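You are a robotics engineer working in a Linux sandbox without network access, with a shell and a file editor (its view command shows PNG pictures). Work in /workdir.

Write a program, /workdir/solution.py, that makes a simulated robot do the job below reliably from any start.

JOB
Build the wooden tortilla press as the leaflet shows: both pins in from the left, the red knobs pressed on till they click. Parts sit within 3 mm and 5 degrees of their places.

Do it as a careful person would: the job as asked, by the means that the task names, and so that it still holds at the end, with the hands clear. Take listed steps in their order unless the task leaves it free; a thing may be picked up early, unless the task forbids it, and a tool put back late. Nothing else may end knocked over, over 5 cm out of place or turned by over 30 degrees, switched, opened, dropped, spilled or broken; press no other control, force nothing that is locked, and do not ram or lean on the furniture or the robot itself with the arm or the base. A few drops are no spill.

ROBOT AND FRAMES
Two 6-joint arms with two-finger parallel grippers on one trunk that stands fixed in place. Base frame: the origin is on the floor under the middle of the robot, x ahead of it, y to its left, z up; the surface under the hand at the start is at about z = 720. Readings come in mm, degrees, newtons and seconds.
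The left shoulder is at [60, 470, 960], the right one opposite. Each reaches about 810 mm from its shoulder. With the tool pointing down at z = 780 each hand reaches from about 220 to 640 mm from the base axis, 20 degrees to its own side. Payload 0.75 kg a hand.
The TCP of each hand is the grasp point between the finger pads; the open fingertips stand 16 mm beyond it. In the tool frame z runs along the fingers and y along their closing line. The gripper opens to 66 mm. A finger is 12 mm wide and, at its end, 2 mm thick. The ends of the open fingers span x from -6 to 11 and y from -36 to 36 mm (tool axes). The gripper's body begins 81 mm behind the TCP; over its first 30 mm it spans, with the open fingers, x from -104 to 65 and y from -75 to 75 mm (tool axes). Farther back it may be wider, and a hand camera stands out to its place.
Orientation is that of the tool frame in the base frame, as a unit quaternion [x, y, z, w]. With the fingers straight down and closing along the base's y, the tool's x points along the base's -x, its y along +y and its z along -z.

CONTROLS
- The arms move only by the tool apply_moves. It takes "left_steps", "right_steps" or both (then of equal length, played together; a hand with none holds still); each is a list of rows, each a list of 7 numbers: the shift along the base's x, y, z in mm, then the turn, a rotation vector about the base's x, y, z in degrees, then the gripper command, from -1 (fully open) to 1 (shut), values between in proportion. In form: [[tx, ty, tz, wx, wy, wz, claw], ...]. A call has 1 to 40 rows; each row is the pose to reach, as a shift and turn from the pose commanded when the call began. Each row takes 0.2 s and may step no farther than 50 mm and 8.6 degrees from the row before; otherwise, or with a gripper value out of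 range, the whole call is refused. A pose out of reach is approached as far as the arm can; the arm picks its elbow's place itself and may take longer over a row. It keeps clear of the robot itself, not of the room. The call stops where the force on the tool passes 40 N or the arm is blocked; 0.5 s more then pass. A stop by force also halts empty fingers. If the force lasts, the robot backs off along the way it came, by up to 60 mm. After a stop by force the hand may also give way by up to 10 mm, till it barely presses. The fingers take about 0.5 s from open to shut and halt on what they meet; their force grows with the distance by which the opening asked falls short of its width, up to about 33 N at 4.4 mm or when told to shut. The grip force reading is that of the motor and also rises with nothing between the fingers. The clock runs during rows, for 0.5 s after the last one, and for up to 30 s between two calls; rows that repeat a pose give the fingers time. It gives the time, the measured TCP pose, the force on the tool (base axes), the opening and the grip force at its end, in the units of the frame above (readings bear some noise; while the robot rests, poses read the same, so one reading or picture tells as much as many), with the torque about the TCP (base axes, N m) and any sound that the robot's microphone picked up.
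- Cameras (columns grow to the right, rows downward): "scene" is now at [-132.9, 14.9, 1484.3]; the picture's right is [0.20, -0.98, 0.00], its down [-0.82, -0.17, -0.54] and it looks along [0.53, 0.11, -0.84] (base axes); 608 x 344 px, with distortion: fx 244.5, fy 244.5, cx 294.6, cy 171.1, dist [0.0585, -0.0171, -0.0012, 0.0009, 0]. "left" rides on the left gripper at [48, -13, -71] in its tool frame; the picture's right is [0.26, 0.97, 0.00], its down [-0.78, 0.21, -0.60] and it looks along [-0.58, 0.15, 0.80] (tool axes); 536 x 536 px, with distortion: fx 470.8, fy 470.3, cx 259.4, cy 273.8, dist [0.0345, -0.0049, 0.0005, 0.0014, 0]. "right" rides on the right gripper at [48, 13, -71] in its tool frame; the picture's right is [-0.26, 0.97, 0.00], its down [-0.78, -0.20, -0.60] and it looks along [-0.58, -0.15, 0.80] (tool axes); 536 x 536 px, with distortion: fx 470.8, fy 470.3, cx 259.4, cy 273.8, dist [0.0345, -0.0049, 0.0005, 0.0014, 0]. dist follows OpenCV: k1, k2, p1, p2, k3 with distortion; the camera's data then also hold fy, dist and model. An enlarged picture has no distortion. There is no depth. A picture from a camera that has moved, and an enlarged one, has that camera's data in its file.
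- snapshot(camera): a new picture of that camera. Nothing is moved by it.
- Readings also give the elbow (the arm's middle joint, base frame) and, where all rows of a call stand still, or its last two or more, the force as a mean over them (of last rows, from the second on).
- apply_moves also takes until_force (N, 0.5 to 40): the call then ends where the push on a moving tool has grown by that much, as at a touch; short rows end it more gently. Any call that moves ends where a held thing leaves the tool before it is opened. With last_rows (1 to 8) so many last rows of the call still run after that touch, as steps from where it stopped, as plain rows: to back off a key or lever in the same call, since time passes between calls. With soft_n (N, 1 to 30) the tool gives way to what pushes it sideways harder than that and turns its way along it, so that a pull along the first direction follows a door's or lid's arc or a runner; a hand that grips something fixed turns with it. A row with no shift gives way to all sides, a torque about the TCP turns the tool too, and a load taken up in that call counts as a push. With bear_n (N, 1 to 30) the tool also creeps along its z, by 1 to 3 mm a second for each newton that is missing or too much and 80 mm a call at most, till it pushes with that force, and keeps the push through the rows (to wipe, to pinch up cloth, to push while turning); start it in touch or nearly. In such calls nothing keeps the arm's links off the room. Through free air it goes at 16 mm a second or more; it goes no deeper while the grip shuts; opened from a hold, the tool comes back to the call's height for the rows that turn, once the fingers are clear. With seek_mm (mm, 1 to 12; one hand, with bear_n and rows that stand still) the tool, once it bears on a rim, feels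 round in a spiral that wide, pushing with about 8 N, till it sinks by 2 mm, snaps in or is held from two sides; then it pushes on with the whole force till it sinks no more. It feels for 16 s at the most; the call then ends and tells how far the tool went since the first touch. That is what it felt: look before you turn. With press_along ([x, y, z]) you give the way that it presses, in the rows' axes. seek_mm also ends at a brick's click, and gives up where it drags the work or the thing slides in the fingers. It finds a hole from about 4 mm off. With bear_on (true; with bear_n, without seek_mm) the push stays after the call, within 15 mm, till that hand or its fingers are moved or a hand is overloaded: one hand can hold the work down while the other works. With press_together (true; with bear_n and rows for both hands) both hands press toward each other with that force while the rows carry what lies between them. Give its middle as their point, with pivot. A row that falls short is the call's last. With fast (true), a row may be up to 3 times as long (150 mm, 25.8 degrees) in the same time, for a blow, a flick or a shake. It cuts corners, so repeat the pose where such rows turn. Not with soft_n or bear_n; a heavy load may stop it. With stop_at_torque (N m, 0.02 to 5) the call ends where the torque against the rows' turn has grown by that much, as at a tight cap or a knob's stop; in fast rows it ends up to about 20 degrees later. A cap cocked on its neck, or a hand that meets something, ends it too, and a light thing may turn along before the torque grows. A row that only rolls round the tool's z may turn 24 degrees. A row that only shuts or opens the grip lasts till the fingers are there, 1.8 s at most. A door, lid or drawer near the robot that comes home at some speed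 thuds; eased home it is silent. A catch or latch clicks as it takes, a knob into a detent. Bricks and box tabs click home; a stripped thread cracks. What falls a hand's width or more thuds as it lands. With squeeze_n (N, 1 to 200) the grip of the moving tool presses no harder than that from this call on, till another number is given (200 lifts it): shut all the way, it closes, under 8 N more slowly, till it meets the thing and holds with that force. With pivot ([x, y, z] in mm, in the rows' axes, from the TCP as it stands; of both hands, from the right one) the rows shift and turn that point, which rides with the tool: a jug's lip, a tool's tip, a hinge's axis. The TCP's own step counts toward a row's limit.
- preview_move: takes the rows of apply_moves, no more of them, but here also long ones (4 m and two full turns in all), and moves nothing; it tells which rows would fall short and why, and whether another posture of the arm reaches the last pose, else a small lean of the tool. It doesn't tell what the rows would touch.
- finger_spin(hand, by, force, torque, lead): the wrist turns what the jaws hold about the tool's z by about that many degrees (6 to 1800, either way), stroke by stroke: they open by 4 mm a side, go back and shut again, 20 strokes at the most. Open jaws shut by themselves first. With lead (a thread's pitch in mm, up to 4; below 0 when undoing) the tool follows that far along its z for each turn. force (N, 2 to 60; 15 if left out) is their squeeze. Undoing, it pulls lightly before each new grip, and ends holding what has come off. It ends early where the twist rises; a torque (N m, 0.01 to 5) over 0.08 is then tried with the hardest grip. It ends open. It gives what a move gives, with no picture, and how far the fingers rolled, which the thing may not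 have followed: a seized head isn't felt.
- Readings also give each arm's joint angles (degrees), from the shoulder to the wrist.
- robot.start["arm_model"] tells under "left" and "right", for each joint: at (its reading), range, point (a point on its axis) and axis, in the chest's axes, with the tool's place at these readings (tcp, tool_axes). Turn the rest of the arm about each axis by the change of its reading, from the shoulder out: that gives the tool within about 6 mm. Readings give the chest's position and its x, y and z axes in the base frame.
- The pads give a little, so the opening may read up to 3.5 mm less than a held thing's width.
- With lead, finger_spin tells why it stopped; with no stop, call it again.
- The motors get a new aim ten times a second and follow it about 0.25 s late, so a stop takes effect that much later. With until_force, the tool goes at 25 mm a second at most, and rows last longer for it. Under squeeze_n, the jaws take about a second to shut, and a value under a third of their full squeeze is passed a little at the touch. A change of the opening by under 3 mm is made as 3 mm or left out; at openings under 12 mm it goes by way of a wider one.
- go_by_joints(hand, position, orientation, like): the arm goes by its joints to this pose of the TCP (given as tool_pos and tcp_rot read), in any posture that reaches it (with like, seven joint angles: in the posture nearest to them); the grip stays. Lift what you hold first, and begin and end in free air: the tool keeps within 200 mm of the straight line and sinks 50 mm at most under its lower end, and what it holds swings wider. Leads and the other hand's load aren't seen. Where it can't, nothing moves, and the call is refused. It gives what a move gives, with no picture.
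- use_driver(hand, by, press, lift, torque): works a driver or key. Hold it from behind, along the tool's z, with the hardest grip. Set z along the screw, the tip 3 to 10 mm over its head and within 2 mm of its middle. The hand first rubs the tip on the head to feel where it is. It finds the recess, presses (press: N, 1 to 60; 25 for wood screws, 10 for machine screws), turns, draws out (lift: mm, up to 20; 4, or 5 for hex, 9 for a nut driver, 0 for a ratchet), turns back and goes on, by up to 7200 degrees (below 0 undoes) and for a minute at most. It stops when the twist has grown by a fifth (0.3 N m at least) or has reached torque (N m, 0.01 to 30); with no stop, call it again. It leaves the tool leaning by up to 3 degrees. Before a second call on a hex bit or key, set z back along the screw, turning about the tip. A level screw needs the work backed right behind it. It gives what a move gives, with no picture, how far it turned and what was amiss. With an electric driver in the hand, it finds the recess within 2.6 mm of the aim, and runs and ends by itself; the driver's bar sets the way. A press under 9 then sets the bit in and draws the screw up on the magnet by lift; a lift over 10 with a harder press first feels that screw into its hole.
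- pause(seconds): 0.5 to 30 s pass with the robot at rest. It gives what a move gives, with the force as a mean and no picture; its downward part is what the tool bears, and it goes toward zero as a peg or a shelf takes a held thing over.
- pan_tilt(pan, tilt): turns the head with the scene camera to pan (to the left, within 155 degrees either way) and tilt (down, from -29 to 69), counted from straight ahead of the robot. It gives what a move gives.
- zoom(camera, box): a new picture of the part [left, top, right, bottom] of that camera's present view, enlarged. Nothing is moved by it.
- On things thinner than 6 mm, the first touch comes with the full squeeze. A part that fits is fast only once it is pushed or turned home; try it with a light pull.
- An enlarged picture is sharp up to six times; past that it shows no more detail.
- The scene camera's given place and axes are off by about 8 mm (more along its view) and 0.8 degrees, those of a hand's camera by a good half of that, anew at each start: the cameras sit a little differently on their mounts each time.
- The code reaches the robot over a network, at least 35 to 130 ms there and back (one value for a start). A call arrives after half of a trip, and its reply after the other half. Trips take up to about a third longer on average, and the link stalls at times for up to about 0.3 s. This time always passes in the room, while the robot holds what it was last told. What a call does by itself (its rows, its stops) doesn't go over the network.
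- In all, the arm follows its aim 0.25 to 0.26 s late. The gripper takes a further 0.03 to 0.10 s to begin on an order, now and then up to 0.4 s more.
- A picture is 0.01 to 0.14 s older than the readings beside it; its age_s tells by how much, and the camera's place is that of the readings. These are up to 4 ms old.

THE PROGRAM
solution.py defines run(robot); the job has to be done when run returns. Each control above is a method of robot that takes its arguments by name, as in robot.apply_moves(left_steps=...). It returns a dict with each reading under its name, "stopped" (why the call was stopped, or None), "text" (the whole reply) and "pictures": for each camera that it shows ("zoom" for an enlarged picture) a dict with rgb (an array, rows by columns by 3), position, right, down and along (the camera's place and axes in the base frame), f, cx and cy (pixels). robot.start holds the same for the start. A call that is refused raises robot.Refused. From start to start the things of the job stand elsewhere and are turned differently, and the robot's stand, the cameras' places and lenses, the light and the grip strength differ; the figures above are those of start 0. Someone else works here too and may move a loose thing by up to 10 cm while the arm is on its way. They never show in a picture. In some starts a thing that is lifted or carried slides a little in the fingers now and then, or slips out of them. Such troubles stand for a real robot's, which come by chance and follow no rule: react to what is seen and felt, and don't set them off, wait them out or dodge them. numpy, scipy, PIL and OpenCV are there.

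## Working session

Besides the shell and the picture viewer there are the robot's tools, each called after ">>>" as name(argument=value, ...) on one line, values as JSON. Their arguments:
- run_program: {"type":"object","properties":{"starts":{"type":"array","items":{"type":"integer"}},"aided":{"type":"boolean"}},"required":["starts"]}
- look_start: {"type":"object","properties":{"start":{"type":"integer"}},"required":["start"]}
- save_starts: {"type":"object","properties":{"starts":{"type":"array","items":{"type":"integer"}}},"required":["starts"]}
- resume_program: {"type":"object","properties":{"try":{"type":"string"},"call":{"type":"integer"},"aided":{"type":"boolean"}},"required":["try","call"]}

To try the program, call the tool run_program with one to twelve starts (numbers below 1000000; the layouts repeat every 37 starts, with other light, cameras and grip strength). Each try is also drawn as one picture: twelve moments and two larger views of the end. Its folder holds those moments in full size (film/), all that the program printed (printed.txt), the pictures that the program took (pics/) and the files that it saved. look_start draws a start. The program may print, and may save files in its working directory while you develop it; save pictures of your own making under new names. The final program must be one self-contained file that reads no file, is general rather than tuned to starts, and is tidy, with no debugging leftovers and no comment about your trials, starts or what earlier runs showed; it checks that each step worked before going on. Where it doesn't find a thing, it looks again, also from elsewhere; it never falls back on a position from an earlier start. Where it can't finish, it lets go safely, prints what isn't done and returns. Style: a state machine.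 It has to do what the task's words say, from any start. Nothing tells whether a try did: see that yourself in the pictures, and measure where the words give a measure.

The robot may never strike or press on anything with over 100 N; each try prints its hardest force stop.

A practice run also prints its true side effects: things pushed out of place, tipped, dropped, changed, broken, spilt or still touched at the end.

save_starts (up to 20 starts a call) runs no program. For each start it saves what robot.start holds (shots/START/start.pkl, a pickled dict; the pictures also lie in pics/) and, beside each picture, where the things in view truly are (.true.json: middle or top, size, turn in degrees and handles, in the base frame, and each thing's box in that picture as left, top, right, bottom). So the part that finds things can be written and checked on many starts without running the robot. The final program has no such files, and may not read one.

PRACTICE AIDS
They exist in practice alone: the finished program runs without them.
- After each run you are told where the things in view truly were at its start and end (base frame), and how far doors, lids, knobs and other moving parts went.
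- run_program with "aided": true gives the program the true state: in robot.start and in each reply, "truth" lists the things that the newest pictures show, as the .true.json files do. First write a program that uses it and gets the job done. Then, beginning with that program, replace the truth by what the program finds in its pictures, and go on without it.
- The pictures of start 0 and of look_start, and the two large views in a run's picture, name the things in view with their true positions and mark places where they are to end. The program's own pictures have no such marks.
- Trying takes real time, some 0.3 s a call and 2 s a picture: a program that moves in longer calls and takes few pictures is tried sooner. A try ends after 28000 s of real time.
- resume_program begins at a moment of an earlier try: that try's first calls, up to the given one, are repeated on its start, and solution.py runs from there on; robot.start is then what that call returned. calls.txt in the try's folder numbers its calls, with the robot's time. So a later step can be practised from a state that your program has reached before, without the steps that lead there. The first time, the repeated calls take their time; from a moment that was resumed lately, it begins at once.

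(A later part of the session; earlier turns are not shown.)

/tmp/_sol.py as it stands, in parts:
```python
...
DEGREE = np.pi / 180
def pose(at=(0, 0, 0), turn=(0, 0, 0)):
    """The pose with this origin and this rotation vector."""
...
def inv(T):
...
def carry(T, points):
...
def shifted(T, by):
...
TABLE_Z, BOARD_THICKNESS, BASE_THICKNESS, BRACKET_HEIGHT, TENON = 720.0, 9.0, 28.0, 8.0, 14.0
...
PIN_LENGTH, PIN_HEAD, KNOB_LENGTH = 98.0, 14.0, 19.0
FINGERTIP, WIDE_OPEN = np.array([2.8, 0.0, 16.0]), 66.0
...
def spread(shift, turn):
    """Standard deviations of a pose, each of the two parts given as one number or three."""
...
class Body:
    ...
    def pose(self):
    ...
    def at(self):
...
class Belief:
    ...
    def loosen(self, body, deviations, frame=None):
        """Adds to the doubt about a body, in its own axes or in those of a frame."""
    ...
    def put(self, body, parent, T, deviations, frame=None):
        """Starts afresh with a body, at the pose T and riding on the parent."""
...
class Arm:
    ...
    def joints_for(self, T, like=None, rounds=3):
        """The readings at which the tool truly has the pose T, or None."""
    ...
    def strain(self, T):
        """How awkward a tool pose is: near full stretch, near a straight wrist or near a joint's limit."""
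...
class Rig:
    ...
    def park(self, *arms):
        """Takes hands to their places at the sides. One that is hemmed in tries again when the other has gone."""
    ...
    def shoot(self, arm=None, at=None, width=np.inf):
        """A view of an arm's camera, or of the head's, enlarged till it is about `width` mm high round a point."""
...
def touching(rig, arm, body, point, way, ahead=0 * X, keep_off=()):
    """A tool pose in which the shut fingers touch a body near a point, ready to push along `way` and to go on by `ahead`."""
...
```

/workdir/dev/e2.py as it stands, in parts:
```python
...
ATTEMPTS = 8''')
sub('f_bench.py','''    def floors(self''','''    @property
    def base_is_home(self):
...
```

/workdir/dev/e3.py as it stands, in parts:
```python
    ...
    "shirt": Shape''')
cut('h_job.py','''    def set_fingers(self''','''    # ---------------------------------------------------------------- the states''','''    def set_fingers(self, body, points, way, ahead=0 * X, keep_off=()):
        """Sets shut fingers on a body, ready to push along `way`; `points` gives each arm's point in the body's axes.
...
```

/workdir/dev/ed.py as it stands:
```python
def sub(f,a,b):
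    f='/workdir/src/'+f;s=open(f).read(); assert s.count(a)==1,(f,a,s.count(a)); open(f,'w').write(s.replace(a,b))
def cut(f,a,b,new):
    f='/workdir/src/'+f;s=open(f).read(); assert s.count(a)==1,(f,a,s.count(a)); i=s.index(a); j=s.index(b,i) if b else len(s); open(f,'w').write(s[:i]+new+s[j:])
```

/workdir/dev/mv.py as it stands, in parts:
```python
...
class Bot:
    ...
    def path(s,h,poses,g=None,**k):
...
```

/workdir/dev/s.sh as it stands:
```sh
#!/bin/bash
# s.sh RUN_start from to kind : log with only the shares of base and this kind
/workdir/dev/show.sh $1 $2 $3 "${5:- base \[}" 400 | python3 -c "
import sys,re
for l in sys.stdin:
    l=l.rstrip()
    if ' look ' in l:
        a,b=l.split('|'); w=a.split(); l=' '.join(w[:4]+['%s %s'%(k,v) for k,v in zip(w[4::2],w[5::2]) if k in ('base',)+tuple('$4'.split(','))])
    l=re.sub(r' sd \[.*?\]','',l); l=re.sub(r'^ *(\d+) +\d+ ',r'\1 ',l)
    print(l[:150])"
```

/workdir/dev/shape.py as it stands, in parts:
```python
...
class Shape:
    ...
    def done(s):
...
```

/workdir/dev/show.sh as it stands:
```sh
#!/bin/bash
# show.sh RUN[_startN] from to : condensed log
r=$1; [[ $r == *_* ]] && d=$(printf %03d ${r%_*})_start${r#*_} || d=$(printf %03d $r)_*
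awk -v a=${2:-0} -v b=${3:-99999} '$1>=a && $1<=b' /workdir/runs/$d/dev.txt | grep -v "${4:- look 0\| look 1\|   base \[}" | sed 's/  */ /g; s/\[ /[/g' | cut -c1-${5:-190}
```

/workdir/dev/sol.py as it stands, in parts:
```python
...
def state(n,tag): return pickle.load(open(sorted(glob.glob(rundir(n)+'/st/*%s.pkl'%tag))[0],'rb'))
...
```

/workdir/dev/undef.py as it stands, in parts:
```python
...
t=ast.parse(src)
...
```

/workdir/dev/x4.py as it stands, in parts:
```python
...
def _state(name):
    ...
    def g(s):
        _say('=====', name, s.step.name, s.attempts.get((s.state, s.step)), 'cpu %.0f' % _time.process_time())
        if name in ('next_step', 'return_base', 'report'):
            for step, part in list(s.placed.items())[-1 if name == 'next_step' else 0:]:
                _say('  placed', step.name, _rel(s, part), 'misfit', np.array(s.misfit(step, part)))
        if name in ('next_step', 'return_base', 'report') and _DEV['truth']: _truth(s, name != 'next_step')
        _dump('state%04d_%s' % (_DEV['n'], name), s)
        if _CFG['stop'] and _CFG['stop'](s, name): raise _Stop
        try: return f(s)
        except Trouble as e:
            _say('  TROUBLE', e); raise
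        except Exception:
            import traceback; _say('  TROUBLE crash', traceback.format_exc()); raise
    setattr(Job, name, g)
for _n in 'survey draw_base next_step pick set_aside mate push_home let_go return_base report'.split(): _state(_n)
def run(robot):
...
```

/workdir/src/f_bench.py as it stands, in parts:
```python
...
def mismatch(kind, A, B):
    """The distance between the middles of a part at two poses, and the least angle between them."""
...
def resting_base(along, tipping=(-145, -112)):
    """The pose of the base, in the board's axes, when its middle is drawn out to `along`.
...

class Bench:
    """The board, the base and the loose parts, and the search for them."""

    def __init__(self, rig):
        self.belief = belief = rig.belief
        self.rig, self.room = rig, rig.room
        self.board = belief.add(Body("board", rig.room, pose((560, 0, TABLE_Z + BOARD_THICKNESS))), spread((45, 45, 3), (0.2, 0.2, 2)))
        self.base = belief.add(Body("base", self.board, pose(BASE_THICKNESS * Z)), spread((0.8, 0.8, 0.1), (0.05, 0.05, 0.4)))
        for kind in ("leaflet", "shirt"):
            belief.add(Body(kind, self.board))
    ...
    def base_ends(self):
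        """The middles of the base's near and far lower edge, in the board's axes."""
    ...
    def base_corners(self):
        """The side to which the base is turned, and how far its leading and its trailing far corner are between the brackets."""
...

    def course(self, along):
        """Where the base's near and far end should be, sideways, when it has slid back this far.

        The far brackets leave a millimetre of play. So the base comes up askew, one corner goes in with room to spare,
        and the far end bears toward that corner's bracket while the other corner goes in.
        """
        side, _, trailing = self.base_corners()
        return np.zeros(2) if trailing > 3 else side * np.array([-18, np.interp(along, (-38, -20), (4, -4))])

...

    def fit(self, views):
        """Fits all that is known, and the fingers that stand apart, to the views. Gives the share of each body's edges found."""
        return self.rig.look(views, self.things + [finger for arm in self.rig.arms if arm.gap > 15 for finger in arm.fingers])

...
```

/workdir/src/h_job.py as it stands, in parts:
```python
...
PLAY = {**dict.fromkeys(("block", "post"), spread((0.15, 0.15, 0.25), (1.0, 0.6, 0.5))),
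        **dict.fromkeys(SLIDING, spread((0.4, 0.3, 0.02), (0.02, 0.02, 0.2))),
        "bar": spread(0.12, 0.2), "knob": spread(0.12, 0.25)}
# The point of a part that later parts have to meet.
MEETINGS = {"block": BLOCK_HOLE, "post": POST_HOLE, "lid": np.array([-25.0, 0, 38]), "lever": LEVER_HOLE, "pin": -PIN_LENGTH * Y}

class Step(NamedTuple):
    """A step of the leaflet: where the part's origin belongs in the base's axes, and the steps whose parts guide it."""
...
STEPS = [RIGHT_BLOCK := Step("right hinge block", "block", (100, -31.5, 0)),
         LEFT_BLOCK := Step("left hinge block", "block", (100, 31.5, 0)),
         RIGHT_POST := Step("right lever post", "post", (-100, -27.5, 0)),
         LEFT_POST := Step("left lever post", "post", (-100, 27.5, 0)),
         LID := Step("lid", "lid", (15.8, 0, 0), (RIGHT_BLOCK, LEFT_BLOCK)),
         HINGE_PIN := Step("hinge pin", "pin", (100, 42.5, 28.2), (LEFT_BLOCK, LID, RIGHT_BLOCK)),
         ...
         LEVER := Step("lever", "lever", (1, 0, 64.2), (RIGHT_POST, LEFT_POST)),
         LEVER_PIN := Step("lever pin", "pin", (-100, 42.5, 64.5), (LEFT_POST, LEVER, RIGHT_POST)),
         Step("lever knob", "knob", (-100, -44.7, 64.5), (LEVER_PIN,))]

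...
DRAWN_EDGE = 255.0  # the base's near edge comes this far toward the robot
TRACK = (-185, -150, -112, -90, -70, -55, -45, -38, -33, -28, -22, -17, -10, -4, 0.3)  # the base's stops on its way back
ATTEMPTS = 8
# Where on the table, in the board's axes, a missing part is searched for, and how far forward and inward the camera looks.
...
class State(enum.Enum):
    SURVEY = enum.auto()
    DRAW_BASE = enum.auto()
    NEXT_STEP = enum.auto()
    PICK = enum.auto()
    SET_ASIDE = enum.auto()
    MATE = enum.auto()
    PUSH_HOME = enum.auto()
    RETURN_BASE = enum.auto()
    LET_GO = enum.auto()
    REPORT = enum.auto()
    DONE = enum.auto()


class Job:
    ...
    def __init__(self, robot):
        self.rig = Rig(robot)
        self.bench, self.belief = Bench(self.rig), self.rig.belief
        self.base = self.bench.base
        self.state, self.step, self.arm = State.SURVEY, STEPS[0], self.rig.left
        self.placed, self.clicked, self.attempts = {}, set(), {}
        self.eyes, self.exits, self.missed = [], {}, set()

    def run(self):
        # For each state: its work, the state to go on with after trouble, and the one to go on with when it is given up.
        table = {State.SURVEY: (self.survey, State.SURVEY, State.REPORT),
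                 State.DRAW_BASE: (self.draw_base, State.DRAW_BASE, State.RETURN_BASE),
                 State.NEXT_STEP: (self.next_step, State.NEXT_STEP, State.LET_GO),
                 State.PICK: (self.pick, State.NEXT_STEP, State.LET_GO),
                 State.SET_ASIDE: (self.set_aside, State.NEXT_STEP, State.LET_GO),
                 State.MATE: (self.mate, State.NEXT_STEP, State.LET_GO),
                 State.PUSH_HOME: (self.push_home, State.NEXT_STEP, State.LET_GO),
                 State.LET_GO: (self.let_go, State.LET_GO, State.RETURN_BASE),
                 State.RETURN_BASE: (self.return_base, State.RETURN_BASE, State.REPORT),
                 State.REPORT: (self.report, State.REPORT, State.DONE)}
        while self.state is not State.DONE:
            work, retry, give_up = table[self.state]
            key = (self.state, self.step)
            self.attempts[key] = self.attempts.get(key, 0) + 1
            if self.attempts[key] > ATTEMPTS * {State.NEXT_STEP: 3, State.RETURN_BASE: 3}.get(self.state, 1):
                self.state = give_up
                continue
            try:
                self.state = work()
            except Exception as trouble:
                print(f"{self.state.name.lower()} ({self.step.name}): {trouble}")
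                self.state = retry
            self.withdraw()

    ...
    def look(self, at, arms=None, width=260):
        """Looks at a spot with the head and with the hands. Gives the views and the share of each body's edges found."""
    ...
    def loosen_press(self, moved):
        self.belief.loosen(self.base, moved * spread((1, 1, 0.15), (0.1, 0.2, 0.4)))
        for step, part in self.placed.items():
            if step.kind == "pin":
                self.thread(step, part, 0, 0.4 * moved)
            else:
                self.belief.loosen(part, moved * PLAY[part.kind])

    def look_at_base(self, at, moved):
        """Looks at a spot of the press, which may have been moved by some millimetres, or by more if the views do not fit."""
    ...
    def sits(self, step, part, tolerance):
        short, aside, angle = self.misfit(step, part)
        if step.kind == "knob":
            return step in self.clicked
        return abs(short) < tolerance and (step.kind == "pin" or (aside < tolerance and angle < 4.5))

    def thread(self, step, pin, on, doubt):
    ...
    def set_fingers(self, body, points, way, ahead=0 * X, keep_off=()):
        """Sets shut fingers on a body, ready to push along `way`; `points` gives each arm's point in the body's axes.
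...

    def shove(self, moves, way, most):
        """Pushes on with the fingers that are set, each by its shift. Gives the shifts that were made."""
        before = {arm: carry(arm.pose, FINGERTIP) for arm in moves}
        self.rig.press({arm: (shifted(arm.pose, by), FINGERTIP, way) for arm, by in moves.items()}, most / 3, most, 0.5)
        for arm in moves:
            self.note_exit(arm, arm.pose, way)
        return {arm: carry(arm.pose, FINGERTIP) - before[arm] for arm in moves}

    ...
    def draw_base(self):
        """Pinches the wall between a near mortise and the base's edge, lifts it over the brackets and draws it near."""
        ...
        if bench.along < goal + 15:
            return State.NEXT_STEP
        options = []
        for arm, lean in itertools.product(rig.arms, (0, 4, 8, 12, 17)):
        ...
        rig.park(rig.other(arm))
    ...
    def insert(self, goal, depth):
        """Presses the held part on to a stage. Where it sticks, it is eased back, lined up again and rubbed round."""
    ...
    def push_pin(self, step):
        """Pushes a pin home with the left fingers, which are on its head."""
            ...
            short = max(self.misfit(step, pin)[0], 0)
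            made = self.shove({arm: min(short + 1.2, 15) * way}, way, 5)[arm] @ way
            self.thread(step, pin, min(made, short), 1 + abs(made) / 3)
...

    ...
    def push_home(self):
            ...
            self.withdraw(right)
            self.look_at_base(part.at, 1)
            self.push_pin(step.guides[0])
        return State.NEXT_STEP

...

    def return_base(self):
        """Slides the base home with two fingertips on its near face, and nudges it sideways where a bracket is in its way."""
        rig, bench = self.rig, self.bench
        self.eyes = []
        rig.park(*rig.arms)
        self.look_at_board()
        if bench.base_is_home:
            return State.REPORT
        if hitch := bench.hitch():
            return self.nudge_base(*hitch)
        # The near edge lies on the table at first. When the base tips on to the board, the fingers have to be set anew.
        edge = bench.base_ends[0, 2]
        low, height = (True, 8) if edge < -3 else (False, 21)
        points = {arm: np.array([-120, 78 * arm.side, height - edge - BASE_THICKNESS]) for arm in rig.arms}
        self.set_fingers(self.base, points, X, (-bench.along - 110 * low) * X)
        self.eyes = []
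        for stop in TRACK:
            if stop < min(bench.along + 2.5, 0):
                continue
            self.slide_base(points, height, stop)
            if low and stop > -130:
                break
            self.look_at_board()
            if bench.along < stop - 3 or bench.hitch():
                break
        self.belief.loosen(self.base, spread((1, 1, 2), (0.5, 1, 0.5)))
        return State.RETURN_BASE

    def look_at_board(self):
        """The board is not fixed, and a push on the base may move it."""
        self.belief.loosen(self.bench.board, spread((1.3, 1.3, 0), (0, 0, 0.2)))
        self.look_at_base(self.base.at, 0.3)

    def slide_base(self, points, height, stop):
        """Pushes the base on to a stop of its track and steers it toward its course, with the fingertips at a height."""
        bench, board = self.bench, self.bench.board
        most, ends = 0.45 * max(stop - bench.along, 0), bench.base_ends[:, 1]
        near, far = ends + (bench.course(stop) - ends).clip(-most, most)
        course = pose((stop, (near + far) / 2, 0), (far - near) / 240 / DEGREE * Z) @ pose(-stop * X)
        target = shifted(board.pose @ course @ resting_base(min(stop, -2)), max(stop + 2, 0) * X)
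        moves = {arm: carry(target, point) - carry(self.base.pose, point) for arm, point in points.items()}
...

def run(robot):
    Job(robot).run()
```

```bash
cd /workdir/dev; python3 t_board.py 32_42 635 700 | cut -c1-200; dev=..; cd ..; dev/show.sh 32_42 639 670 " look 0\| look 1\| placed " 130 | sed 's/ base \[.*ends/ ends/'; cat src/g_grasps.py | sed -n 140,183p
```

```text
638 board [537.4 -39.8 729. ] -0.15 ends [-282.6    0.4   -7.9  -44.2   -6.    18.9] 0.87 0.88 [([370.0, -43.0, 747.0], -92.0), ([535.0, -40.0, 733.0], -90.0)]
641 board [537.4 -39.9 729. ] -0.18 ends [-282.7    0.8   -8.1  -44.3   -6.1   18.9] 0.88 0.88 []
646 board [537.4 -39.9 728.9] -0.19 ends [-282.5    0.8   -8.1  -44.1   -6.    18.9] 0.85 0.86 [([370.0, -43.0, 747.0], -92.0), ([535.0, -40.0, 733.0], -90.0)]
656 board [537.5 -39.9 728.8] -0.18 ends [-282.6    0.7   -8.2  -44.2   -6.    18.9] 0.87 0.88 [([370.0, -43.0, 747.0], -92.0), ([535.0, -40.0, 733.0], -90.0)]
663 board [537.2 -43.7 728.8] 0.18 ends [-268.7   12.2   -9.6  -30.8    0.4   20.1] 0.90 0.92 [([383.0, -38.0, 749.0], -92.0), ([535.0, -40.0, 733.0], -90.0)]
673 board [537.7 -39.9 728.8] -0.13 ends [-232.2   11.     7.7    7.7    1.5    8.1] 0.91 0.90 []
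678 board [537.8 -40.  728.9] -0.14 ends [-232.    10.9    7.8    7.8    1.3    8.1] 0.91 0.91 [([423.0, -34.0, 751.0], -92.0), ([535.0, -40.0, 733.0], -90.0)]
688 board [537.8 -40.  728.8] -0.13 ends [-232.1   10.8    7.9    7.8    1.5    8.2] 0.91 0.91 [([423.0, -34.0, 751.0], -92.0), ([535.0, -40.0, 733.0], -90.0)]
695 board [537.9 -40.1 728.8] -0.13 ends [-208.6   20.6    9.    30.4   -1.7    6.1] 0.88 0.86 [([447.0, -31.0, 751.0], -95.0), ([536.0, -40.0, 733.0], -90.0)]
700 board [538.1 -40.2 728.8] -0.13 ends [-188.8   21.4   11.8   49.5   -4.2    0.4] 0.86 0.84 [([467.0, -32.0, 749.0], -96.0), ([536.0, -40.0, 733.0], -90.0)]
700 board [538.1 -40.2 728.8] -0.12 ends [-188.8   21.4   12.    49.5   -4.3    0.5] 0.91 0.89 [([467.0, -32.0, 749.0], -96.0), ([536.0, -40.0, 733.0], -90.0)]
 639 1038 ===== next_step lever pin 2 cpu 275
 639 1038 truth-belief base [-2.3 -0.8 -1.1] pin [-1.3 2.2 -2.2] knob [-2.3 1.1 -1.3]
 639 1038 ===== return_base lever knob 1 cpu 275
 639 1038 truth-belief base [-2.3 -0.8 -1.1] block [-1.6 0.1 -1.2] block [-2.2 0.3 -1.2] post [-2. -0.3 -0.9] post [-2.3 0.3 -1.6]
 640 1043 travel l [328.1 470.8 977.1] miss 3.4 0.8 q [-0. -16. 120. -0. 75. 2.]
 641 1043 ends [[-282.7, 0.8, -8.1], [-44.3, -6.1, 18.9]]
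 642 1061 travel l [235.9 40.4 778.3] miss 3.4 0.6 q [63. 29. 105. 21. 35. -116.]
 643 1078 travel r [232.7 -117.6 778.7] miss 2.6 0.8 q [59. 21. 121. 24. 30. -127.]
 646 1078 ends [[-282.5, 0.8, -8.1], [-44.1, -6.0, 18.9]]
 649 1084 settle l 2 calls miss [0.2 0.5 -0.8] ang 0.2 F [-0.7 -0.9 -0.9]
 653 1090 settle r 3 calls miss [-0.4 -0.9 0.7] ang 0.6 F [6.2 10.7 -8.6]
 656 1090 ends [[-282.6, 0.7, -8.2], [-44.2, -6.0, 18.9]]
 659 1095 press 3 calls l miss [1. -0.2 0.8] F [-2.6 1.2 -4.2] r miss [1.3 -0.5 -0.1] F [-7.3 -6.4 0.3]
 662 1099 press 3 calls l miss [0.5 0.4 0.2] F [-6.4 1.3 -6.4] r miss [-0.2 -0.4 -0. ] F [-8.9 -5.1 -8.4]
 663 1099 ends [[-268.7, 12.2, -9.6], [-30.8, 0.4, 20.1]]
 667 1108 press 4 calls l miss [6. 2.1 -0.5] F [-24.1 19.8 11.7] r miss [-1.6 0.1 -0.5] F [-10.6 -9.9 9. ]
 669 1113 ===== return_base lever knob 2 cpu 295
 669 1113 truth-belief base [-0.7 3.2 1.2] block [-0.3 8.9 7.3] block [-3.7 9.5 7.1] post [-2.9 -1.6 -5.3] post [-5.5 -0.2 -5.9] l
        def checked(options, T):
            for stance in (stance for cost, group in options[:8] if cost < np.inf for stance in group):
                if rest := self.stance(stance.arm, stance.grasp, T, LIFTS):
                    return stance.price + rest.cost, stance, rest
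            return np.inf, None, None

        picks, places, best = families(picks), families(places), (np.inf, None, None)
        options = []
        for T, penalty in self.rests():
            if picks and (first := legs(picks, T))[0][0] < np.inf:
                second = legs(places, T)
                options.append((penalty + first[0][0] + (second[0][0] if places else 0), penalty, T, first, second))
        for least, penalty, T, first, second in sorted(options, key=lambda option: option[0]):
            if least >= best[0]:
                break
            cost, pick, rest = checked(first, T)
            cost += penalty + (checked(second, T)[0] if places else 0)
            best = min(best, (cost, pick, rest), key=lambda option: option[0])
        return best


def touching(rig, arm, body, point, way, ahead=0 * X, keep_off=()):
    """A tool pose in which the shut fingers touch a body near a point, ready to push along `way` and to go on by `ahead`."""
    hand, target = empty_hand(arm.name, 0), Cluster([(body.kind, body.pose)])
    tools, options, best = [arm.tool for arm in rig.arms], [], (np.inf, None)
    clutter, fixed = rig.clutter(tools, keep_off, body), rig.clutter([*tools, body])
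    for heading, lean, roll in itertools.product(range(0, 360, 15), (10, 14, 18, 24, 32, 45, 58), range(0, 360, 15)):
        rotation = pointing(heading, lean, roll)
        T = shifted(rotation, point - carry(rotation, FINGERTIP))
        if (square := rotation[:3, 2] @ way) > -0.13 and (strain := arm.strain(T)) < np.inf:
            options.append(((strain + arm.strain(shifted(T, ahead))) / 2 + 4 * (1 - square), T))
    for cost, T in sorted(options, key=lambda option: option[0]):
        if cost >= best[0]:
            break
        back = 0.0
        while back < 15 and (gap := target.clearance(hand, shifted(T, -back * way))) < -0.2:
            back -= gap
        T = shifted(T, -back * way)
        room = min([clutter.clearance(hand, T), *(fixed.clearance(hand, shifted(T, ahead * k / 5)) for k in range(1, 6) if ahead.any())])
        if back < 15 and room > 0.5 and clutter.clearance(hand, shifted(T, -6 * way)) > -1:
            best = min(best, (cost + back / 4 + 0.6 * max(8 - room, 0), T), key=lambda option: option[0])
    if best[1] is None:
        raise Trouble(f"the {arm.name} fingers cannot get at the {body.kind}")
    return best[1]
```

```bash
cd /workdir; cp -r src /tmp/src_032; python3 - <<'EOF'
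import sys; sys.path.insert(0,'dev')
from ed import *
f='f_bench.py'
cut(f,'''    def course(self, along):''','''    def fit(self, views):''','''    def course(self):
        """The next stage of the base's way home: how far along the board, and where its near and far end are to be sideways.

        The far brackets leave a millimetre of play. So the base comes up askew and one corner goes in with room to spare.
        Then it swings straight, its far end bearing on that corner's bracket, while the other corner goes in.
        """
        (side, leading, trailing), ends = self.base_corners(), self.base_ends[:, 1]
        if leading > 1.5 and trailing < 3:
            near, far = side * ends
            swing = min(far - near, 7.5)
            return self.along + 3.5, side * (max(far - swing, -1.5) - np.array([far - near - swing, 0]))
        stop = next(stop for stop in TRACK if stop >= min(self.along + 2.5, 0))
        most = 0.45 * max(stop - self.along, 1)
        return stop, ends + (side * ASKEW * (trailing < 3) - ends).clip(-most, most)

    def hitch(self, slack):
        """The end of the base (0 near, 1 far) that has to go sideways before the base can slide on, and to where; or None."""
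        side, leading, trailing = self.base_corners()
        near, far = side * self.base_ends[:, 1]
        if trailing >= 3:
            return (0, 0.0) if abs(near) > slack + np.interp(self.along, (-25, -5, -1), (14, 2.2, 0.6)) else None
        if leading > 1.5:
            return (1, -1.5 * side) if trailing > -2.5 and far > 2 + slack else None
        if leading > -6 and abs(far - ASKEW[1]) > 3.8 + slack / 2:
            return 1, ASKEW[1] * side
        return (0, ASKEW[0] * side) if leading > -6 and far - near < 10 - slack else None

''')
sub(f,'''class Bench:
''','''TRACK = (-185, -150, -112, -90, -70, -55, -46, -39, -32, -25, -18, -11, -5, -1.5, -0.5, 0.5)  # the base's stops on its way back
ASKEW = np.array([-15.0, 4.0])  # how far its near and its far end are aside as it comes up to the far brackets


class Bench:
''')
f='h_job.py'
sub(f,'''TRACK = (-185, -150, -112, -90, -70, -55, -45, -38, -33, -28, -22, -17, -10, -4, 0.3)  # the base's stops on its way back
''','')
sub(f,'''        "bar": spread(0.12, 0.2), "knob": spread(0.12, 0.25)}
''','''        "bar": spread(0.12, 0.2), "knob": spread(0.12, 0.25)}
SIDEWAYS = spread(Y, X + Z)  # the part of that which the head's camera can judge by itself
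''')
sub(f,"moved * PLAY[part.kind])","moved * PLAY[part.kind] * (1 if self.eyes else SIDEWAYS))")
sub(f,'''    LET_GO = enum.auto()
''','''    TRUE_UP = enum.auto()
    LET_GO = enum.auto()
''')
sub(f,'''(self.return_base, State.RETURN_BASE, State.REPORT),
''','''(self.return_base, State.RETURN_BASE, State.TRUE_UP),
                 State.TRUE_UP: (self.true_up, State.TRUE_UP, State.REPORT),
''')
sub(f,"self.eyes, self.exits, self.missed = [], {}, set()","self.eyes, self.exits, self.missed, self.slack = [], {}, set(), 0.0")
sub(f,'''        if step.kind == "knob":
            return step in self.clicked
        return abs(short) < tolerance and (step.kind == "pin" or (aside < tolerance and angle < 4.5))
''','''        if step.kind in ("pin", "knob"):
            return short < tolerance if step.kind == "pin" else step in self.clicked
        return abs(short) < tolerance and aside < tolerance and angle < 4.5
''')
sub(f,'''    def shove(self, moves, way, most):''','''    def shove(self, moves, way, first, most):''')
sub(f,"most / 3, most, 0.5)","first, most, 0.5)")
sub(f,"* way}, way, 5)[arm] @ way","* way}, way, 1.5, 5)[arm] @ way")
sub(f,'''        if step.kind == "knob":
            self.push_pin(step.guides[0])
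        return State.NEXT_STEP
''','''        return State.NEXT_STEP
''')
sub(f,'''            self.look_at_base(part.at, 1)
            self.push_pin(step.guides[0])
''','''            self.look_at_base(part.at, 1)
''')
sub(f,'''         LEVER_PIN := Step("lever pin", "pin", (-100, 42.5, 64.5), (LEFT_POST, LEVER, RIGHT_POST)),
         Step("lever knob"''','''         LEVER_PIN := Step("lever pin", "pin", (-100, 42.5, 64.5), (LEFT_POST, LEVER, RIGHT_POST)),
         LEVER_KNOB := Step("lever knob"''')
cut(f,'''    def return_base(self):''','''def run(robot):''','''    def return_base(self):
        """Slides the base home with two fingertips on its near face, and nudges it sideways where a bracket is in its way.

        Each nudge leaves more slack for the next decision, and each push that stalls leaves less, so neither goes on for ever.
        """
        rig, bench = self.rig, self.bench
        self.eyes = []
        rig.park(*rig.arms)
        self.look_at_board(0.3)
        if bench.base_is_home:
            return State.TRUE_UP
        if hitch := bench.hitch(self.slack):
            end, aim = hitch
            self.slack, side = max(self.slack + 1, 0), np.sign(bench.base_ends[end, 1] - aim)
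            self.nudge(self.base, ((-60, 55)[end], 85 * side, -13), side, lambda: bench.base_ends[end, 1] - aim, 9)
            return State.RETURN_BASE
        # The near edge lies on the table at first. When the base tips on to the board, the fingers have to be set anew.
        edge = bench.base_ends[0, 2]
        low, height = (True, 8) if edge < -3 else (False, 21)
        points = {arm: np.array([-120, 78 * arm.side, height - edge - BASE_THICKNESS]) for arm in rig.arms}
        self.set_fingers(self.base, points, X, (-bench.along - 110 * low) * X)
        self.eyes, touches = [], dict.fromkeys(points, -np.inf)
        for _ in TRACK:
            before, (stop, ends) = bench.along, bench.course()
            self.slide_base(points, touches, height, stop, ends)
            if low and stop > -130:
                break
            self.look_at_board(0.3)
            stalled = bench.along - before < 0.3 * (stop - before)
            self.slack = min(self.slack, 0) - 1.5 if stalled else 0.0
            if stalled or bench.base_is_home or bench.hitch(self.slack):
                break
        self.belief.loosen(self.base, spread((1, 1, 2), (0.5, 1, 0.5)))
        return State.RETURN_BASE

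    def look_at_board(self, moved):
        """The board is not fixed, and a push on the base may move it."""
        board = self.bench.board
        self.belief.loosen(board, spread((1.3, 1.3, 0), (0, 0, 0.2)))
        self.rig.look([self.rig.shoot(None, board.at, 560)], [board])
        self.look_at_base(self.base.at, moved)

    def slide_base(self, points, touches, height, stop, ends):
        """Pushes the base on to a stage of its course, with the fingertips at a height.

        `touches` keeps how far each fingertip has ever come in the base's axes; one that is short of that has lost touch.
        """
        board, (near, far) = self.bench.board, ends
        course = pose((stop, (near + far) / 2, 0), (far - near) / 240 / DEGREE * Z) @ pose(-stop * X)
        target = shifted(board.pose @ course @ resting_base(min(stop, -2)), max(stop + 2, 0) * X)
        moves, gaps = {}, {}
        for arm, point in points.items():
            tip = carry(arm.pose, FINGERTIP)
            depth = carry(inv(self.base.pose), tip)[0]
            touches[arm] = max(touches[arm], depth)
            moves[arm], gaps[arm] = carry(target, point) - carry(self.base.pose, point), touches[arm] - depth
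            moves[arm][2] = board.at[2] + height - tip[2]
        moves = {arm: move + min(gaps[arm] - min(gaps.values()), 6) * X for arm, move in moves.items()}
        lacking = np.mean([moves[arm] - made for arm, made in self.shove(moves, X, 1.5, 7).items()], axis=0)
        self.belief.put(self.base, board, shifted(target, -lacking[0] * X), spread((2.5, 2.5, 2), (0.5, 1.5, 1)))

    def nudge(self, body, point, side, error, most):
        """Pushes a body sideways at a point on its left (1) or right (-1), as long as that lessens an error."""
        arm, way = self.rig.left if side > 0 else self.rig.right, -side * Y
        self.set_fingers(body, {arm: point}, way)
        errors, made = [np.inf, np.inf], 1.0
        while True:
            if body is self.base:
                self.belief.loosen(body, spread((0.5, 0.5 + made / 2, 1.5), (0.5, 0.7, 0.2 + made / 4)))
            self.look_at_board(0.3 if body is self.base else 2 + made / 2)
            errors.append(side * error())
            if not 0.45 < errors[-1] < errors[-3] - 0.3:
                return
            made = abs(self.shove({arm: min(0.65 * errors[-1], 5) * way}, way, most / 9, most)[arm] @ way)

    def true_up(self):
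        """Posts and lever have play: nudges the lever's pin, and then the lever's middle, over the middle of the base."""
        self.eyes = []
        self.rig.park(*self.rig.arms)
        if LEVER_KNOB not in self.clicked:
            return State.REPORT
        for _ in range(2):
            self.look_at_board(2)
        lever, pin, knob = (self.placed[step] for step in (LEVER, LEVER_PIN, LEVER_KNOB))

        def lean():
            return np.mean([(inv(self.base.pose) @ part.pose)[1, 3] for part in (pin, knob)])

        if lean() > 1.7:
            self.nudge(pin, PIN_HEAD * Y, 1, lean, 5)
        elif lean() < -1.7:
            self.nudge(knob, -KNOB_LENGTH * Y, -1, lean, 5)
        elif abs(lever.local[1, 3]) > 1.3:
            side = np.sign(lever.local[1, 3])
            self.nudge(lever, (0, 12 * side, 2), side, lambda: lever.local[1, 3], 3)
        else:
            return State.REPORT
        return State.TRUE_UP

    def report(self):
        """Takes the hands clear, has a last look, and says what is not done."""
        self.eyes = []
        self.rig.park(*self.rig.arms)
        self.look_at_board(1)
        undone = []
        for step in STEPS:
            place = self.base.pose @ pose(step.place)
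            distance, angle = mismatch(step.kind, self.placed[step].pose, place) if step in self.placed else (np.inf, np.inf)
            if distance > 3 or angle > 5 or (step.kind == "knob" and step not in self.clicked):
                undone.append(step.name)
        if not self.bench.base_is_home:
            undone.append("base back in its brackets")
        print("Not done: " + ", ".join(undone) if undone else "The tortilla press is built.")
        return State.DONE


''')
EOF
sed -i "s/push_home let_go return_base report/push_home let_go return_base true_up report/; s/name in ('next_step', 'return_base', 'report'):/name in ('next_step', 'true_up', 'report'):/" dev/x4.py; grep -n "true_up" dev/x4.py; python3 dev/undef.py | grep -v "unused local"
cat > dev/t_tu.py <<'EOF'
import sol,sys; sys.modules['sol']=sol
from sol import *
np.set_printoptions(precision=1)
for s in ('8','42','13'):
    job=state('32_'+s,'report'); rig=job.rig; job.placed={ {t.name:t for t in STEPS}[k.name]:v for k,v in job.placed.items()}
    lever,pin,knob=(job.placed[step] for step in (LEVER, LEVER_PIN, LEVER_KNOB))
    print(s,[ (inv(job.base.pose)@p.pose)[:3,3] for p in (pin,knob,lever)])
    for body,point,side in ((pin,PIN_HEAD*Y,1),(knob,-KNOB_LENGTH*Y,-1),(lever,(0,12,2),1),(lever,(0,-12,2),-1)):
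        arm=rig.left if side>0 else rig.right
        try:
            T=touching(rig,arm,body,carry(body.pose,point),-side*Y); print('  ',body.kind,side,carry(inv(body.pose)@T,FINGERTIP),T[:3,2],'%.1f'%arm.strain(T),arm.joints_for(T), '%.1f'%arm.strain(shifted(T,45*Z+7*side*Y)))
        except Trouble as e: print('  ',body.kind,side,e)
b=job.bench
for along,near,far in [(-200,0,0),(-100,5,-3),(-60,-15,4),(-46,-15,3),(-39,-15,4),(-39,-3,4),(-39,-15,10),(-35,0,0),(-32,-15,4),(-32,-15,8),(-28.5,-12,-0.6),(-28.5,-15,3),(-25,-4.5,-.6),(-21,-3,-.6),(-21,20,-.6),(-17,15,-1),(-10,-5,0),(-4,-1,0),(-1.2,-1,0),(0.6,-1.3,0)]:
    T=pose((along,(near+far)/2,0),(far-near)/240/DEGREE*Z)@pose(-along*X)@resting_base(along)
    b.base.local=T
    print(along,near,far,'corners',np.array(b.base_corners()),'course %.1f'%b.course()[0],b.course()[1],'hitch',b.hitch(0))
EOF
cd dev; python3 t_tu.py
```

```text
42:        if name in ('next_step', 'true_up', 'report'):
54:for _n in 'survey draw_base next_step pick set_aside mate push_home let_go return_base true_up report'.split(): _state(_n)
used once: []
attr? self STIFFNESS 1019
8 [array([-101.2,   43.9,   65.9]), array([-101.6,  -42.8,   65.5]), array([ 1.1, -4. , 64.4])]
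   pin 1 [ 0.  15.2  0. ] [-0.  -0.8 -0.5] 0.4 [ 28.3  45.   85.3  75.   50.4 -29.3] 0.4
   knob -1 [ -0.1 -21.4   0. ] [ 0.   0.8 -0.5] 0.4 [28.8 46.3 83.2 76.9 49.9  4.5] 0.4
   lever 1 [-0.  13.3  2. ] [ 0.2 -0.8 -0.5] 1.9 [ 30.8  58.3  57.   66.2  40.1 -33.4] 1.0
   lever -1 [  0.  -13.5   2. ] [ 0.2  0.8 -0.5] 2.6 [ 31.   60.   53.7  66.2  40.1 -28.1] 1.4
42 [array([-101.5,   42.8,   65.3]), array([-100.8,  -43.1,   64. ]), array([-0.7, -3.7, 64.9])]
   pin 1 [ 0.  15.2  0. ] [-0.  -0.8 -0.5] 0.5 [ 35.4  42.6  90.7  84.8  44.1 -27.9] 0.5
   knob -1 [ -0.1 -20.6   0. ] [-0.2  0.8 -0.5] 0.3 [ 25.5  43.6  89.1  66.6  62.8 -16.4] 0.3
   lever 1 [-0.  13.3  2. ] [ 0.2 -0.8 -0.5] 1.3 [ 36.9  54.8  64.5  74.   33.1 -31.9] 0.6
   lever -1 [  0.1 -13.6   2. ] [ 0.2  0.8 -0.5] 0.5 [ 30.1  46.5  81.6  81.1  38.  -33.6] 0.4
13 [array([-101.8,   43.8,   65.9]), array([-100.8,  -43.3,   64.4]), array([ 0.4, -0.7, 64.7])]
   pin 1 [-0.  15.2  0. ] [-0.  -0.8 -0.5] 0.4 [ 27.2  45.4  84.4  76.1  52.7 -27. ] 0.4
   knob -1 [ -0.  -20.2   0. ] [ 0.   0.8 -0.5] 0.5 [ 28.8  46.3  83.1  78.   49.4 -29.1] 0.4
   lever 1 [-0.  13.4  2. ] [ 0.2 -0.8 -0.5] 2.1 [ 29.6  58.7  56.2  67.2  42.6 -31.2] 1.1
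   lever -1 [  0.  -13.4   2. ] [ 0.2  0.8 -0.5] 2.5 [ 31.1  59.7  54.3  68.   39.4 -32.2] 1.3
-200 0 0 corners [  -1.  -171.5 -171.5] course -185.0 [ 6.8 -4. ] hitch None
-100 5 -3 corners [ -1.  -68.4 -74.1] course -90.0 [ 9.5 -4. ] hitch None
-60 -15 4 corners [  1.  -24.8 -38.2] course -55.0 [-15.   4.] hitch None
-46 -15 3 corners [  1.  -11.1 -23.8] course -39.0 [-15.   4.] hitch None
-39 -15 4 corners [  1.   -3.7 -17.2] course -32.0 [-15.   4.] hitch None
-39 -3 4 corners [  1.   -7.7 -12.6] course -32.0 [-6.1  4. ] hitch None
-39 -15 10 corners [  1.   -1.9 -19.6] course -32.0 [-15.    6.8] hitch (1, np.float64(4.0))
-35 0 0 corners [-1.  -6.1 -6.1] course -32.0 [ 1.4 -1.4] hitch None
-32 -15 4 corners [  1.    3.3 -10.2] course -28.5 [-13.   -1.5] hitch None
-32 -15 8 corners [  1.    4.5 -11.8] course -28.5 [-15.    0.5] hitch None
-28.5 -12 -0.6 corners [ 1.   4.3 -3.8] course -25.0 [-5.4 -1.5] hitch None
-28.5 -15 3 corners [ 1.   6.4 -6.3] course -25.0 [-12.   -1.5] hitch None
-25 -4.5 -0.6 corners [1.  5.3 2.5] course -21.5 [-1.5 -1.5] hitch None
-21 -3 -0.6 corners [1.  8.8 7.1] course -18.0 [-1.6  0. ] hitch None
-21 20 -0.6 corners [-1.  14.8  0.2] course -17.5 [14.6  1.5] hitch None
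-17 15 -1 corners [-1.  17.3  6. ] course -11.0 [12.3  0. ] hitch (0, 0.0)
-10 -5 0 corners [ 1.  20.7 17.1] course -5.0 [-2.7  0. ] hitch None
-4 -1 0 corners [ 1.  25.3 24.6] course -1.5 [0. 0.] hitch None
-1.2 -1 0 corners [ 1.  28.1 27.4] course 0.5 [-0.2  0. ] hitch (0, 0.0)
0.6 -1.3 0 corners [ 1.  30.1 29.1] course 0.5 [-0.8  0. ] hitch (0, 0.0)
```

```bash
cd /workdir; python3 - <<'EOF'
import sys; sys.path.insert(0,'dev')
from ed import *
sub('f_bench.py',"(-25, -5, -1), (14, 2.2, 0.6)","(-25, -5, -1.5, 0), (14, 2.2, 1.3, 0.3)")
EOF
grep -n "=====.*mate\|TROUBLE" runs/032_start49/dev.txt | tail -8 | cut -c1-100; dev/s.sh 32_49 520 582 pin,post,lever | cut -c1-140
```

```text
323: 338   557 ===== mate hinge knob 1 cpu 125
375: 404   655 ===== mate pressure bar 1 cpu 154
413: 441   720 ===== mate lever 1 cpu 163
472: 500   824 ===== mate lever pin 1 cpu 200
489: 519   858 ===== mate lever pin 2 cpu 212
540: 578   951   TROUBLE the pin does not go in
544: 580   957 ===== mate lever pin 3 cpu 233
606: 635  1051 ===== mate lever knob 1 cpu 257
520 travel r [325.5 -469.5 974. ] miss 1.7 0.7 q [-1. -15. 120. 0. 74. -4.]
522 look 0522_108 base 0.88 lever 0.77 post 0.92 post 0.82 pin 0.77 pin 0.79
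522 watch True nose [-0.3 127.4 11.2] ang 7.2 F [-1.1 -0.5 3.4] gap 20.7
523 travel r [262.5 -84.9 868. ] miss 1.0 0.2 q [39. 19. 126. 88. 50. -20.]
526 look 0526_109 base 0.89 lever 0.77 post 0.94 post 0.86 pin 0.82 pin 0.84
527 settle r 0 calls miss [-0. 0.3 -0.5] ang 0.2 F [-8.4 -6.1 6.5]
530 look 0530_110 base 0.89 lever 0.75 post 0.92 post 0.88 pin 0.82 pin 0.85
531 press 1 calls r miss [1.5 0.1 0.6] F [-7.3 -8.5 7. ]
532 travel l [269.3 140. 816.1] miss 3.5 0.4 q [45. 16. 120. 40. 36. -76.]
533 settle l 1 calls miss [-0.3 0.1 -1.5] ang 0.3 F [-7.8 9.4 3.4]
535 look 0535_111 base 0.90 lever 0.83 post 0.93 post 0.86 pin 0.86 pin 0.82
535 watch True nose [0.6 124.9 2.3] ang 0.6 F [-7.8 9.4 3.4] gap 20.7
536 settle l 1 calls miss [-0. -0.7 0.5] ang 0.2 F [-7. 9.3 2.3]
538 look 0538_112 base 0.89 lever 0.81 post 0.90 post 0.92 pin 0.76 pin 0.73
538 watch True nose [-0. 100.2 -1.6] ang 3.4 F [-7. 9.3 2.3] gap 20.7
540 settle l 2 calls miss [-0.4 -0.4 1. ] ang 0.3 F [1.8 -0.6 -10. ]
542 look 0542_113 base 0.89 lever 0.79 post 0.91 post 0.89 pin 0.77 pin 0.55
542 watch True nose [-0.4 103.7 -1.6] ang 0.6 F [1.8 -0.6 -10. ] gap 20.7
545 settle l 3 calls miss [-0.1 0.5 -0.7] ang 0.5 F [-2.6 3. 4.4]
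546 press 1 calls l miss [-1.2 2.6 -3.1] F [-7.2 8.9 3.6]
547 press 1 calls l miss [-2.4 1.5 -3.8] F [-7. 9.1 2.3]
550 press 3 calls l miss [-3.5 -1.1 -0.1] F [-10. 20.5 3.1]
552 look 0552_114 base 0.87 lever 0.84 post 0.92 post 0.82 pin 0.85 pin 0.68
552 watch True nose [2.6 82.3 1.2] ang 1.6 F [-10. 20.5 3.1] gap 20.5
553 press 1 calls l miss [-1.1 0.7 -2.4] F [-6.5 10.1 2.5]
554 press 1 calls l miss [-1.3 0.9 -1.7] F [-8. 10.2 3.3]
555 press 1 calls l miss [-0.8 -0.3 -2.2] F [-7.2 14.6 5.9]
557 press 2 calls l miss [-2.7 0.1 -1.6] F [-8.8 19.6 4.6]
559 look 0559_115 base 0.88 lever 0.76 post 0.87 post 0.93 pin 0.82 pin 0.59
559 watch True nose [-0. 55.6 -3. ] ang 2.6 F [-8.8 19.6 4.6] gap 20.3
563 press 3 calls l miss [-1.7 -2.4 0.1] F [-10.3 22.9 8.4]
565 look 0565_116 base 0.89 lever 0.84 post 0.86 post 0.91 pin 0.76 pin 0.60
565 watch True nose [-0.1 56.9 -2.9] ang 2.7 F [-10.3 22.9 8.4] gap 20.5
569 press 2 calls l miss [-1.4 -4.3 -0.2] F [-13. 29.3 10.4]
571 look 0571_117 base 0.87 lever 0.74 post 0.81 post 0.95 pin 0.77 pin 0.60
571 watch True nose [0.1 58. -3. ] ang 2.2 F [-13. 29.3 10.4] gap 20.5
575 press 2 calls l miss [-2.1 -4.9 -0.1] F [-12.7 32.2 12. ]
577 look 0577_118 base 0.90 lever 0.82 post 0.81 post 0.97 pin 0.87 pin 0.68
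577 watch True nose [0.6 58.6 -2.7] ang 1.8 F [-12.7 32.2 12. ] gap 20.3
578 TROUBLE the pin does not go in
580 ===== next_step lever pin 1 cpu 233
580 placed lever [2.3 3.3 64.3] [-0.3 0.1 -0.4] misfit [-0.6 0.1 0.5]
580 ===== mate lever pin 3 cpu 233
581 travel r [325. -468.8 975.4] miss 2.9 0.2 q [-0. -15. 120. -1. 74. -3.]
```

```bash
cd /workdir; grep "=====.*mate\|TROUBLE" runs/032_start11/dev.txt | head -6 | cut -c1-100; dev/s.sh 32_11 85 175 block | grep -v " look \| travel " | cut -c1-140
```

```text
  46   106 ===== mate right hinge block 1 cpu 36
  84   158 ===== mate left hinge block 1 cpu 44
 129   223   TROUBLE the block does not go in
 130   225 ===== mate left hinge block 2 cpu 55
 170   289 ===== mate right lever post 1 cpu 79
 204   334 ===== mate left lever post 1 cpu 86
86 watch True nose [246.3 304.2 -8.4] ang 49.4 F [6.8 -0.7 -8.3] gap 21.0
87 settle l 0 calls miss [1.6 1.3 -2.9] ang 0.4 F [1.8 -4.6 5.3]
89 watch True nose [-1.4 -1. 39.7] ang 2.3 F [1.8 -4.6 5.3] gap 21.0
90 settle l 1 calls miss [-0.1 0.9 0.7] ang 0.5 F [-11. 15.7 3.9]
92 watch True nose [-0.2 -1.3 17. ] ang 0.7 F [-11. 15.7 3.9] gap 21.0
97 settle l 5 calls miss [0.3 0.6 0.2] ang 1.2 F [10.4 -18.8 -8. ]
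98 press 1 calls l miss [0.8 -0.1 1.8] F [-10.5 15.7 5. ]
99 press 1 calls l miss [0.6 0.2 0.3] F [-1.1 2.5 6.3]
101 watch True nose [-0.5 0.4 7.8] ang 0.7 F [-1.1 2.5 6.3] gap 21.0
102 press 1 calls l miss [0.1 -0.2 0.2] F [-11.7 19.5 9. ]
105 press 3 calls l miss [-0.4 0. -1.1] F [-7.6 8.4 11.1]
107 watch True nose [-1.5 -0.1 1.8] ang 0.9 F [-7.6 8.4 11.1] gap 21.0
111 press 3 calls l miss [0.9 0.8 -1.2] F [1.3 -1.8 10. ]
113 watch True nose [-1.8 -0.4 1.8] ang 1.0 F [1.3 -1.8 10. ] gap 21.0
119 press 4 calls l miss [0.1 1.5 -1.4] F [-4.3 2.3 11.4]
121 watch True nose [-1.9 -0.6 2. ] ang 1.5 F [-4.3 2.3 11.4] gap 21.3
126 press 3 calls l miss [0. 1.3 -2.4] F [-5.8 5.6 11.1]
128 watch True nose [-2.3 -0.8 2.1] ang 1.7 F [-5.8 5.6 11.1] gap 21.3
129 TROUBLE the block does not go in
130 ===== next_step left hinge block 1 cpu 55
130 placed right hinge block [99.4 -31.6 0.3] [-0. 0. -0.4] misfit [0.3 0.7 0.4]
130 ===== mate left hinge block 2 cpu 55
132 watch True nose [-6.2 -0.4 4.5] ang 9.3 F [5.9 -9.6 -13.6] gap 21.0
134 settle l 1 calls miss [0.3 -1.3 1.3] ang 0.6 F [-0.6 0.6 3.8]
136 watch True nose [-0.6 2.2 54.2] ang 10.6 F [-0.6 0.6 3.8] gap 21.0
137 settle l 1 calls miss [0.4 0.2 -0.2] ang 0.3 F [-11.3 15.4 4. ]
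139 watch True nose [-0.4 0.3 35.9] ang 1.1 F [-11.3 15.4 4. ] gap 21.0
143 settle l 4 calls miss [-0.4 0.8 -2.8] ang 0.3 F [6.1 -12. -8.3]
145 watch True nose [0.2 -0.7 20.3] ang 0.4 F [6.1 -12. -8.3] gap 21.0
149 settle l 4 calls miss [-0.3 0.7 -0.1] ang 0.6 F [10.5 -15.7 -9.2]
150 press 1 calls l miss [-0.2 -1.7 -0.6] F [-11.3 18.1 7.8]
152 press 2 calls l miss [2.9 -3.3 4.3] F [4.1 -9.8 5.2]
154 watch True nose [-1.3 0.4 4.2] ang 1.1 F [4.1 -9.8 5.2] gap 21.0
155 press 1 calls l miss [1.3 -0.6 -0.6] F [-4.3 9.3 5.9]
157 watch True nose [-1.9 0.4 0.7] ang 0.3 F [-4.3 9.3 5.9] gap 21.0
158 grip l 36 -> 36.0
161 released [98.3 31.7 0.6] [0. -0.2 -0.4]
161 ===== next_step left hinge block 2 cpu 74
161 placed left hinge block [98.3 31.7 0.6] [0. -0.2 -0.4] misfit [0.6 1.7 0.4]
161 ===== pick right lever post 1 cpu 74
161 plan post [486.2 224.1 774.5] left cost 0.1+0.0 z [-0.0, -0.0, -1.0] open 46 tip [0. -0. 41.]
165 settle l 1 calls miss [-0.9 -0.6 1.6] ang 0.9 F [-18.2 10.6 -1.2]
168 settle l 2 calls miss [0.8 -0.3 0.5] ang 0.7 F [-5.6 3.9 3.3]
169 grip l 0 -> 30.8
170 ===== mate right lever post 1 cpu 79
172 watch True nose [216.3 236.6 15. ] ang 85.2 F [-2.6 2. -10.1] gap 30.8
175 settle l 2 calls miss [-1.7 0.4 0. ] ang 0.4 F [-1.6 3.8 -9.7]
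```

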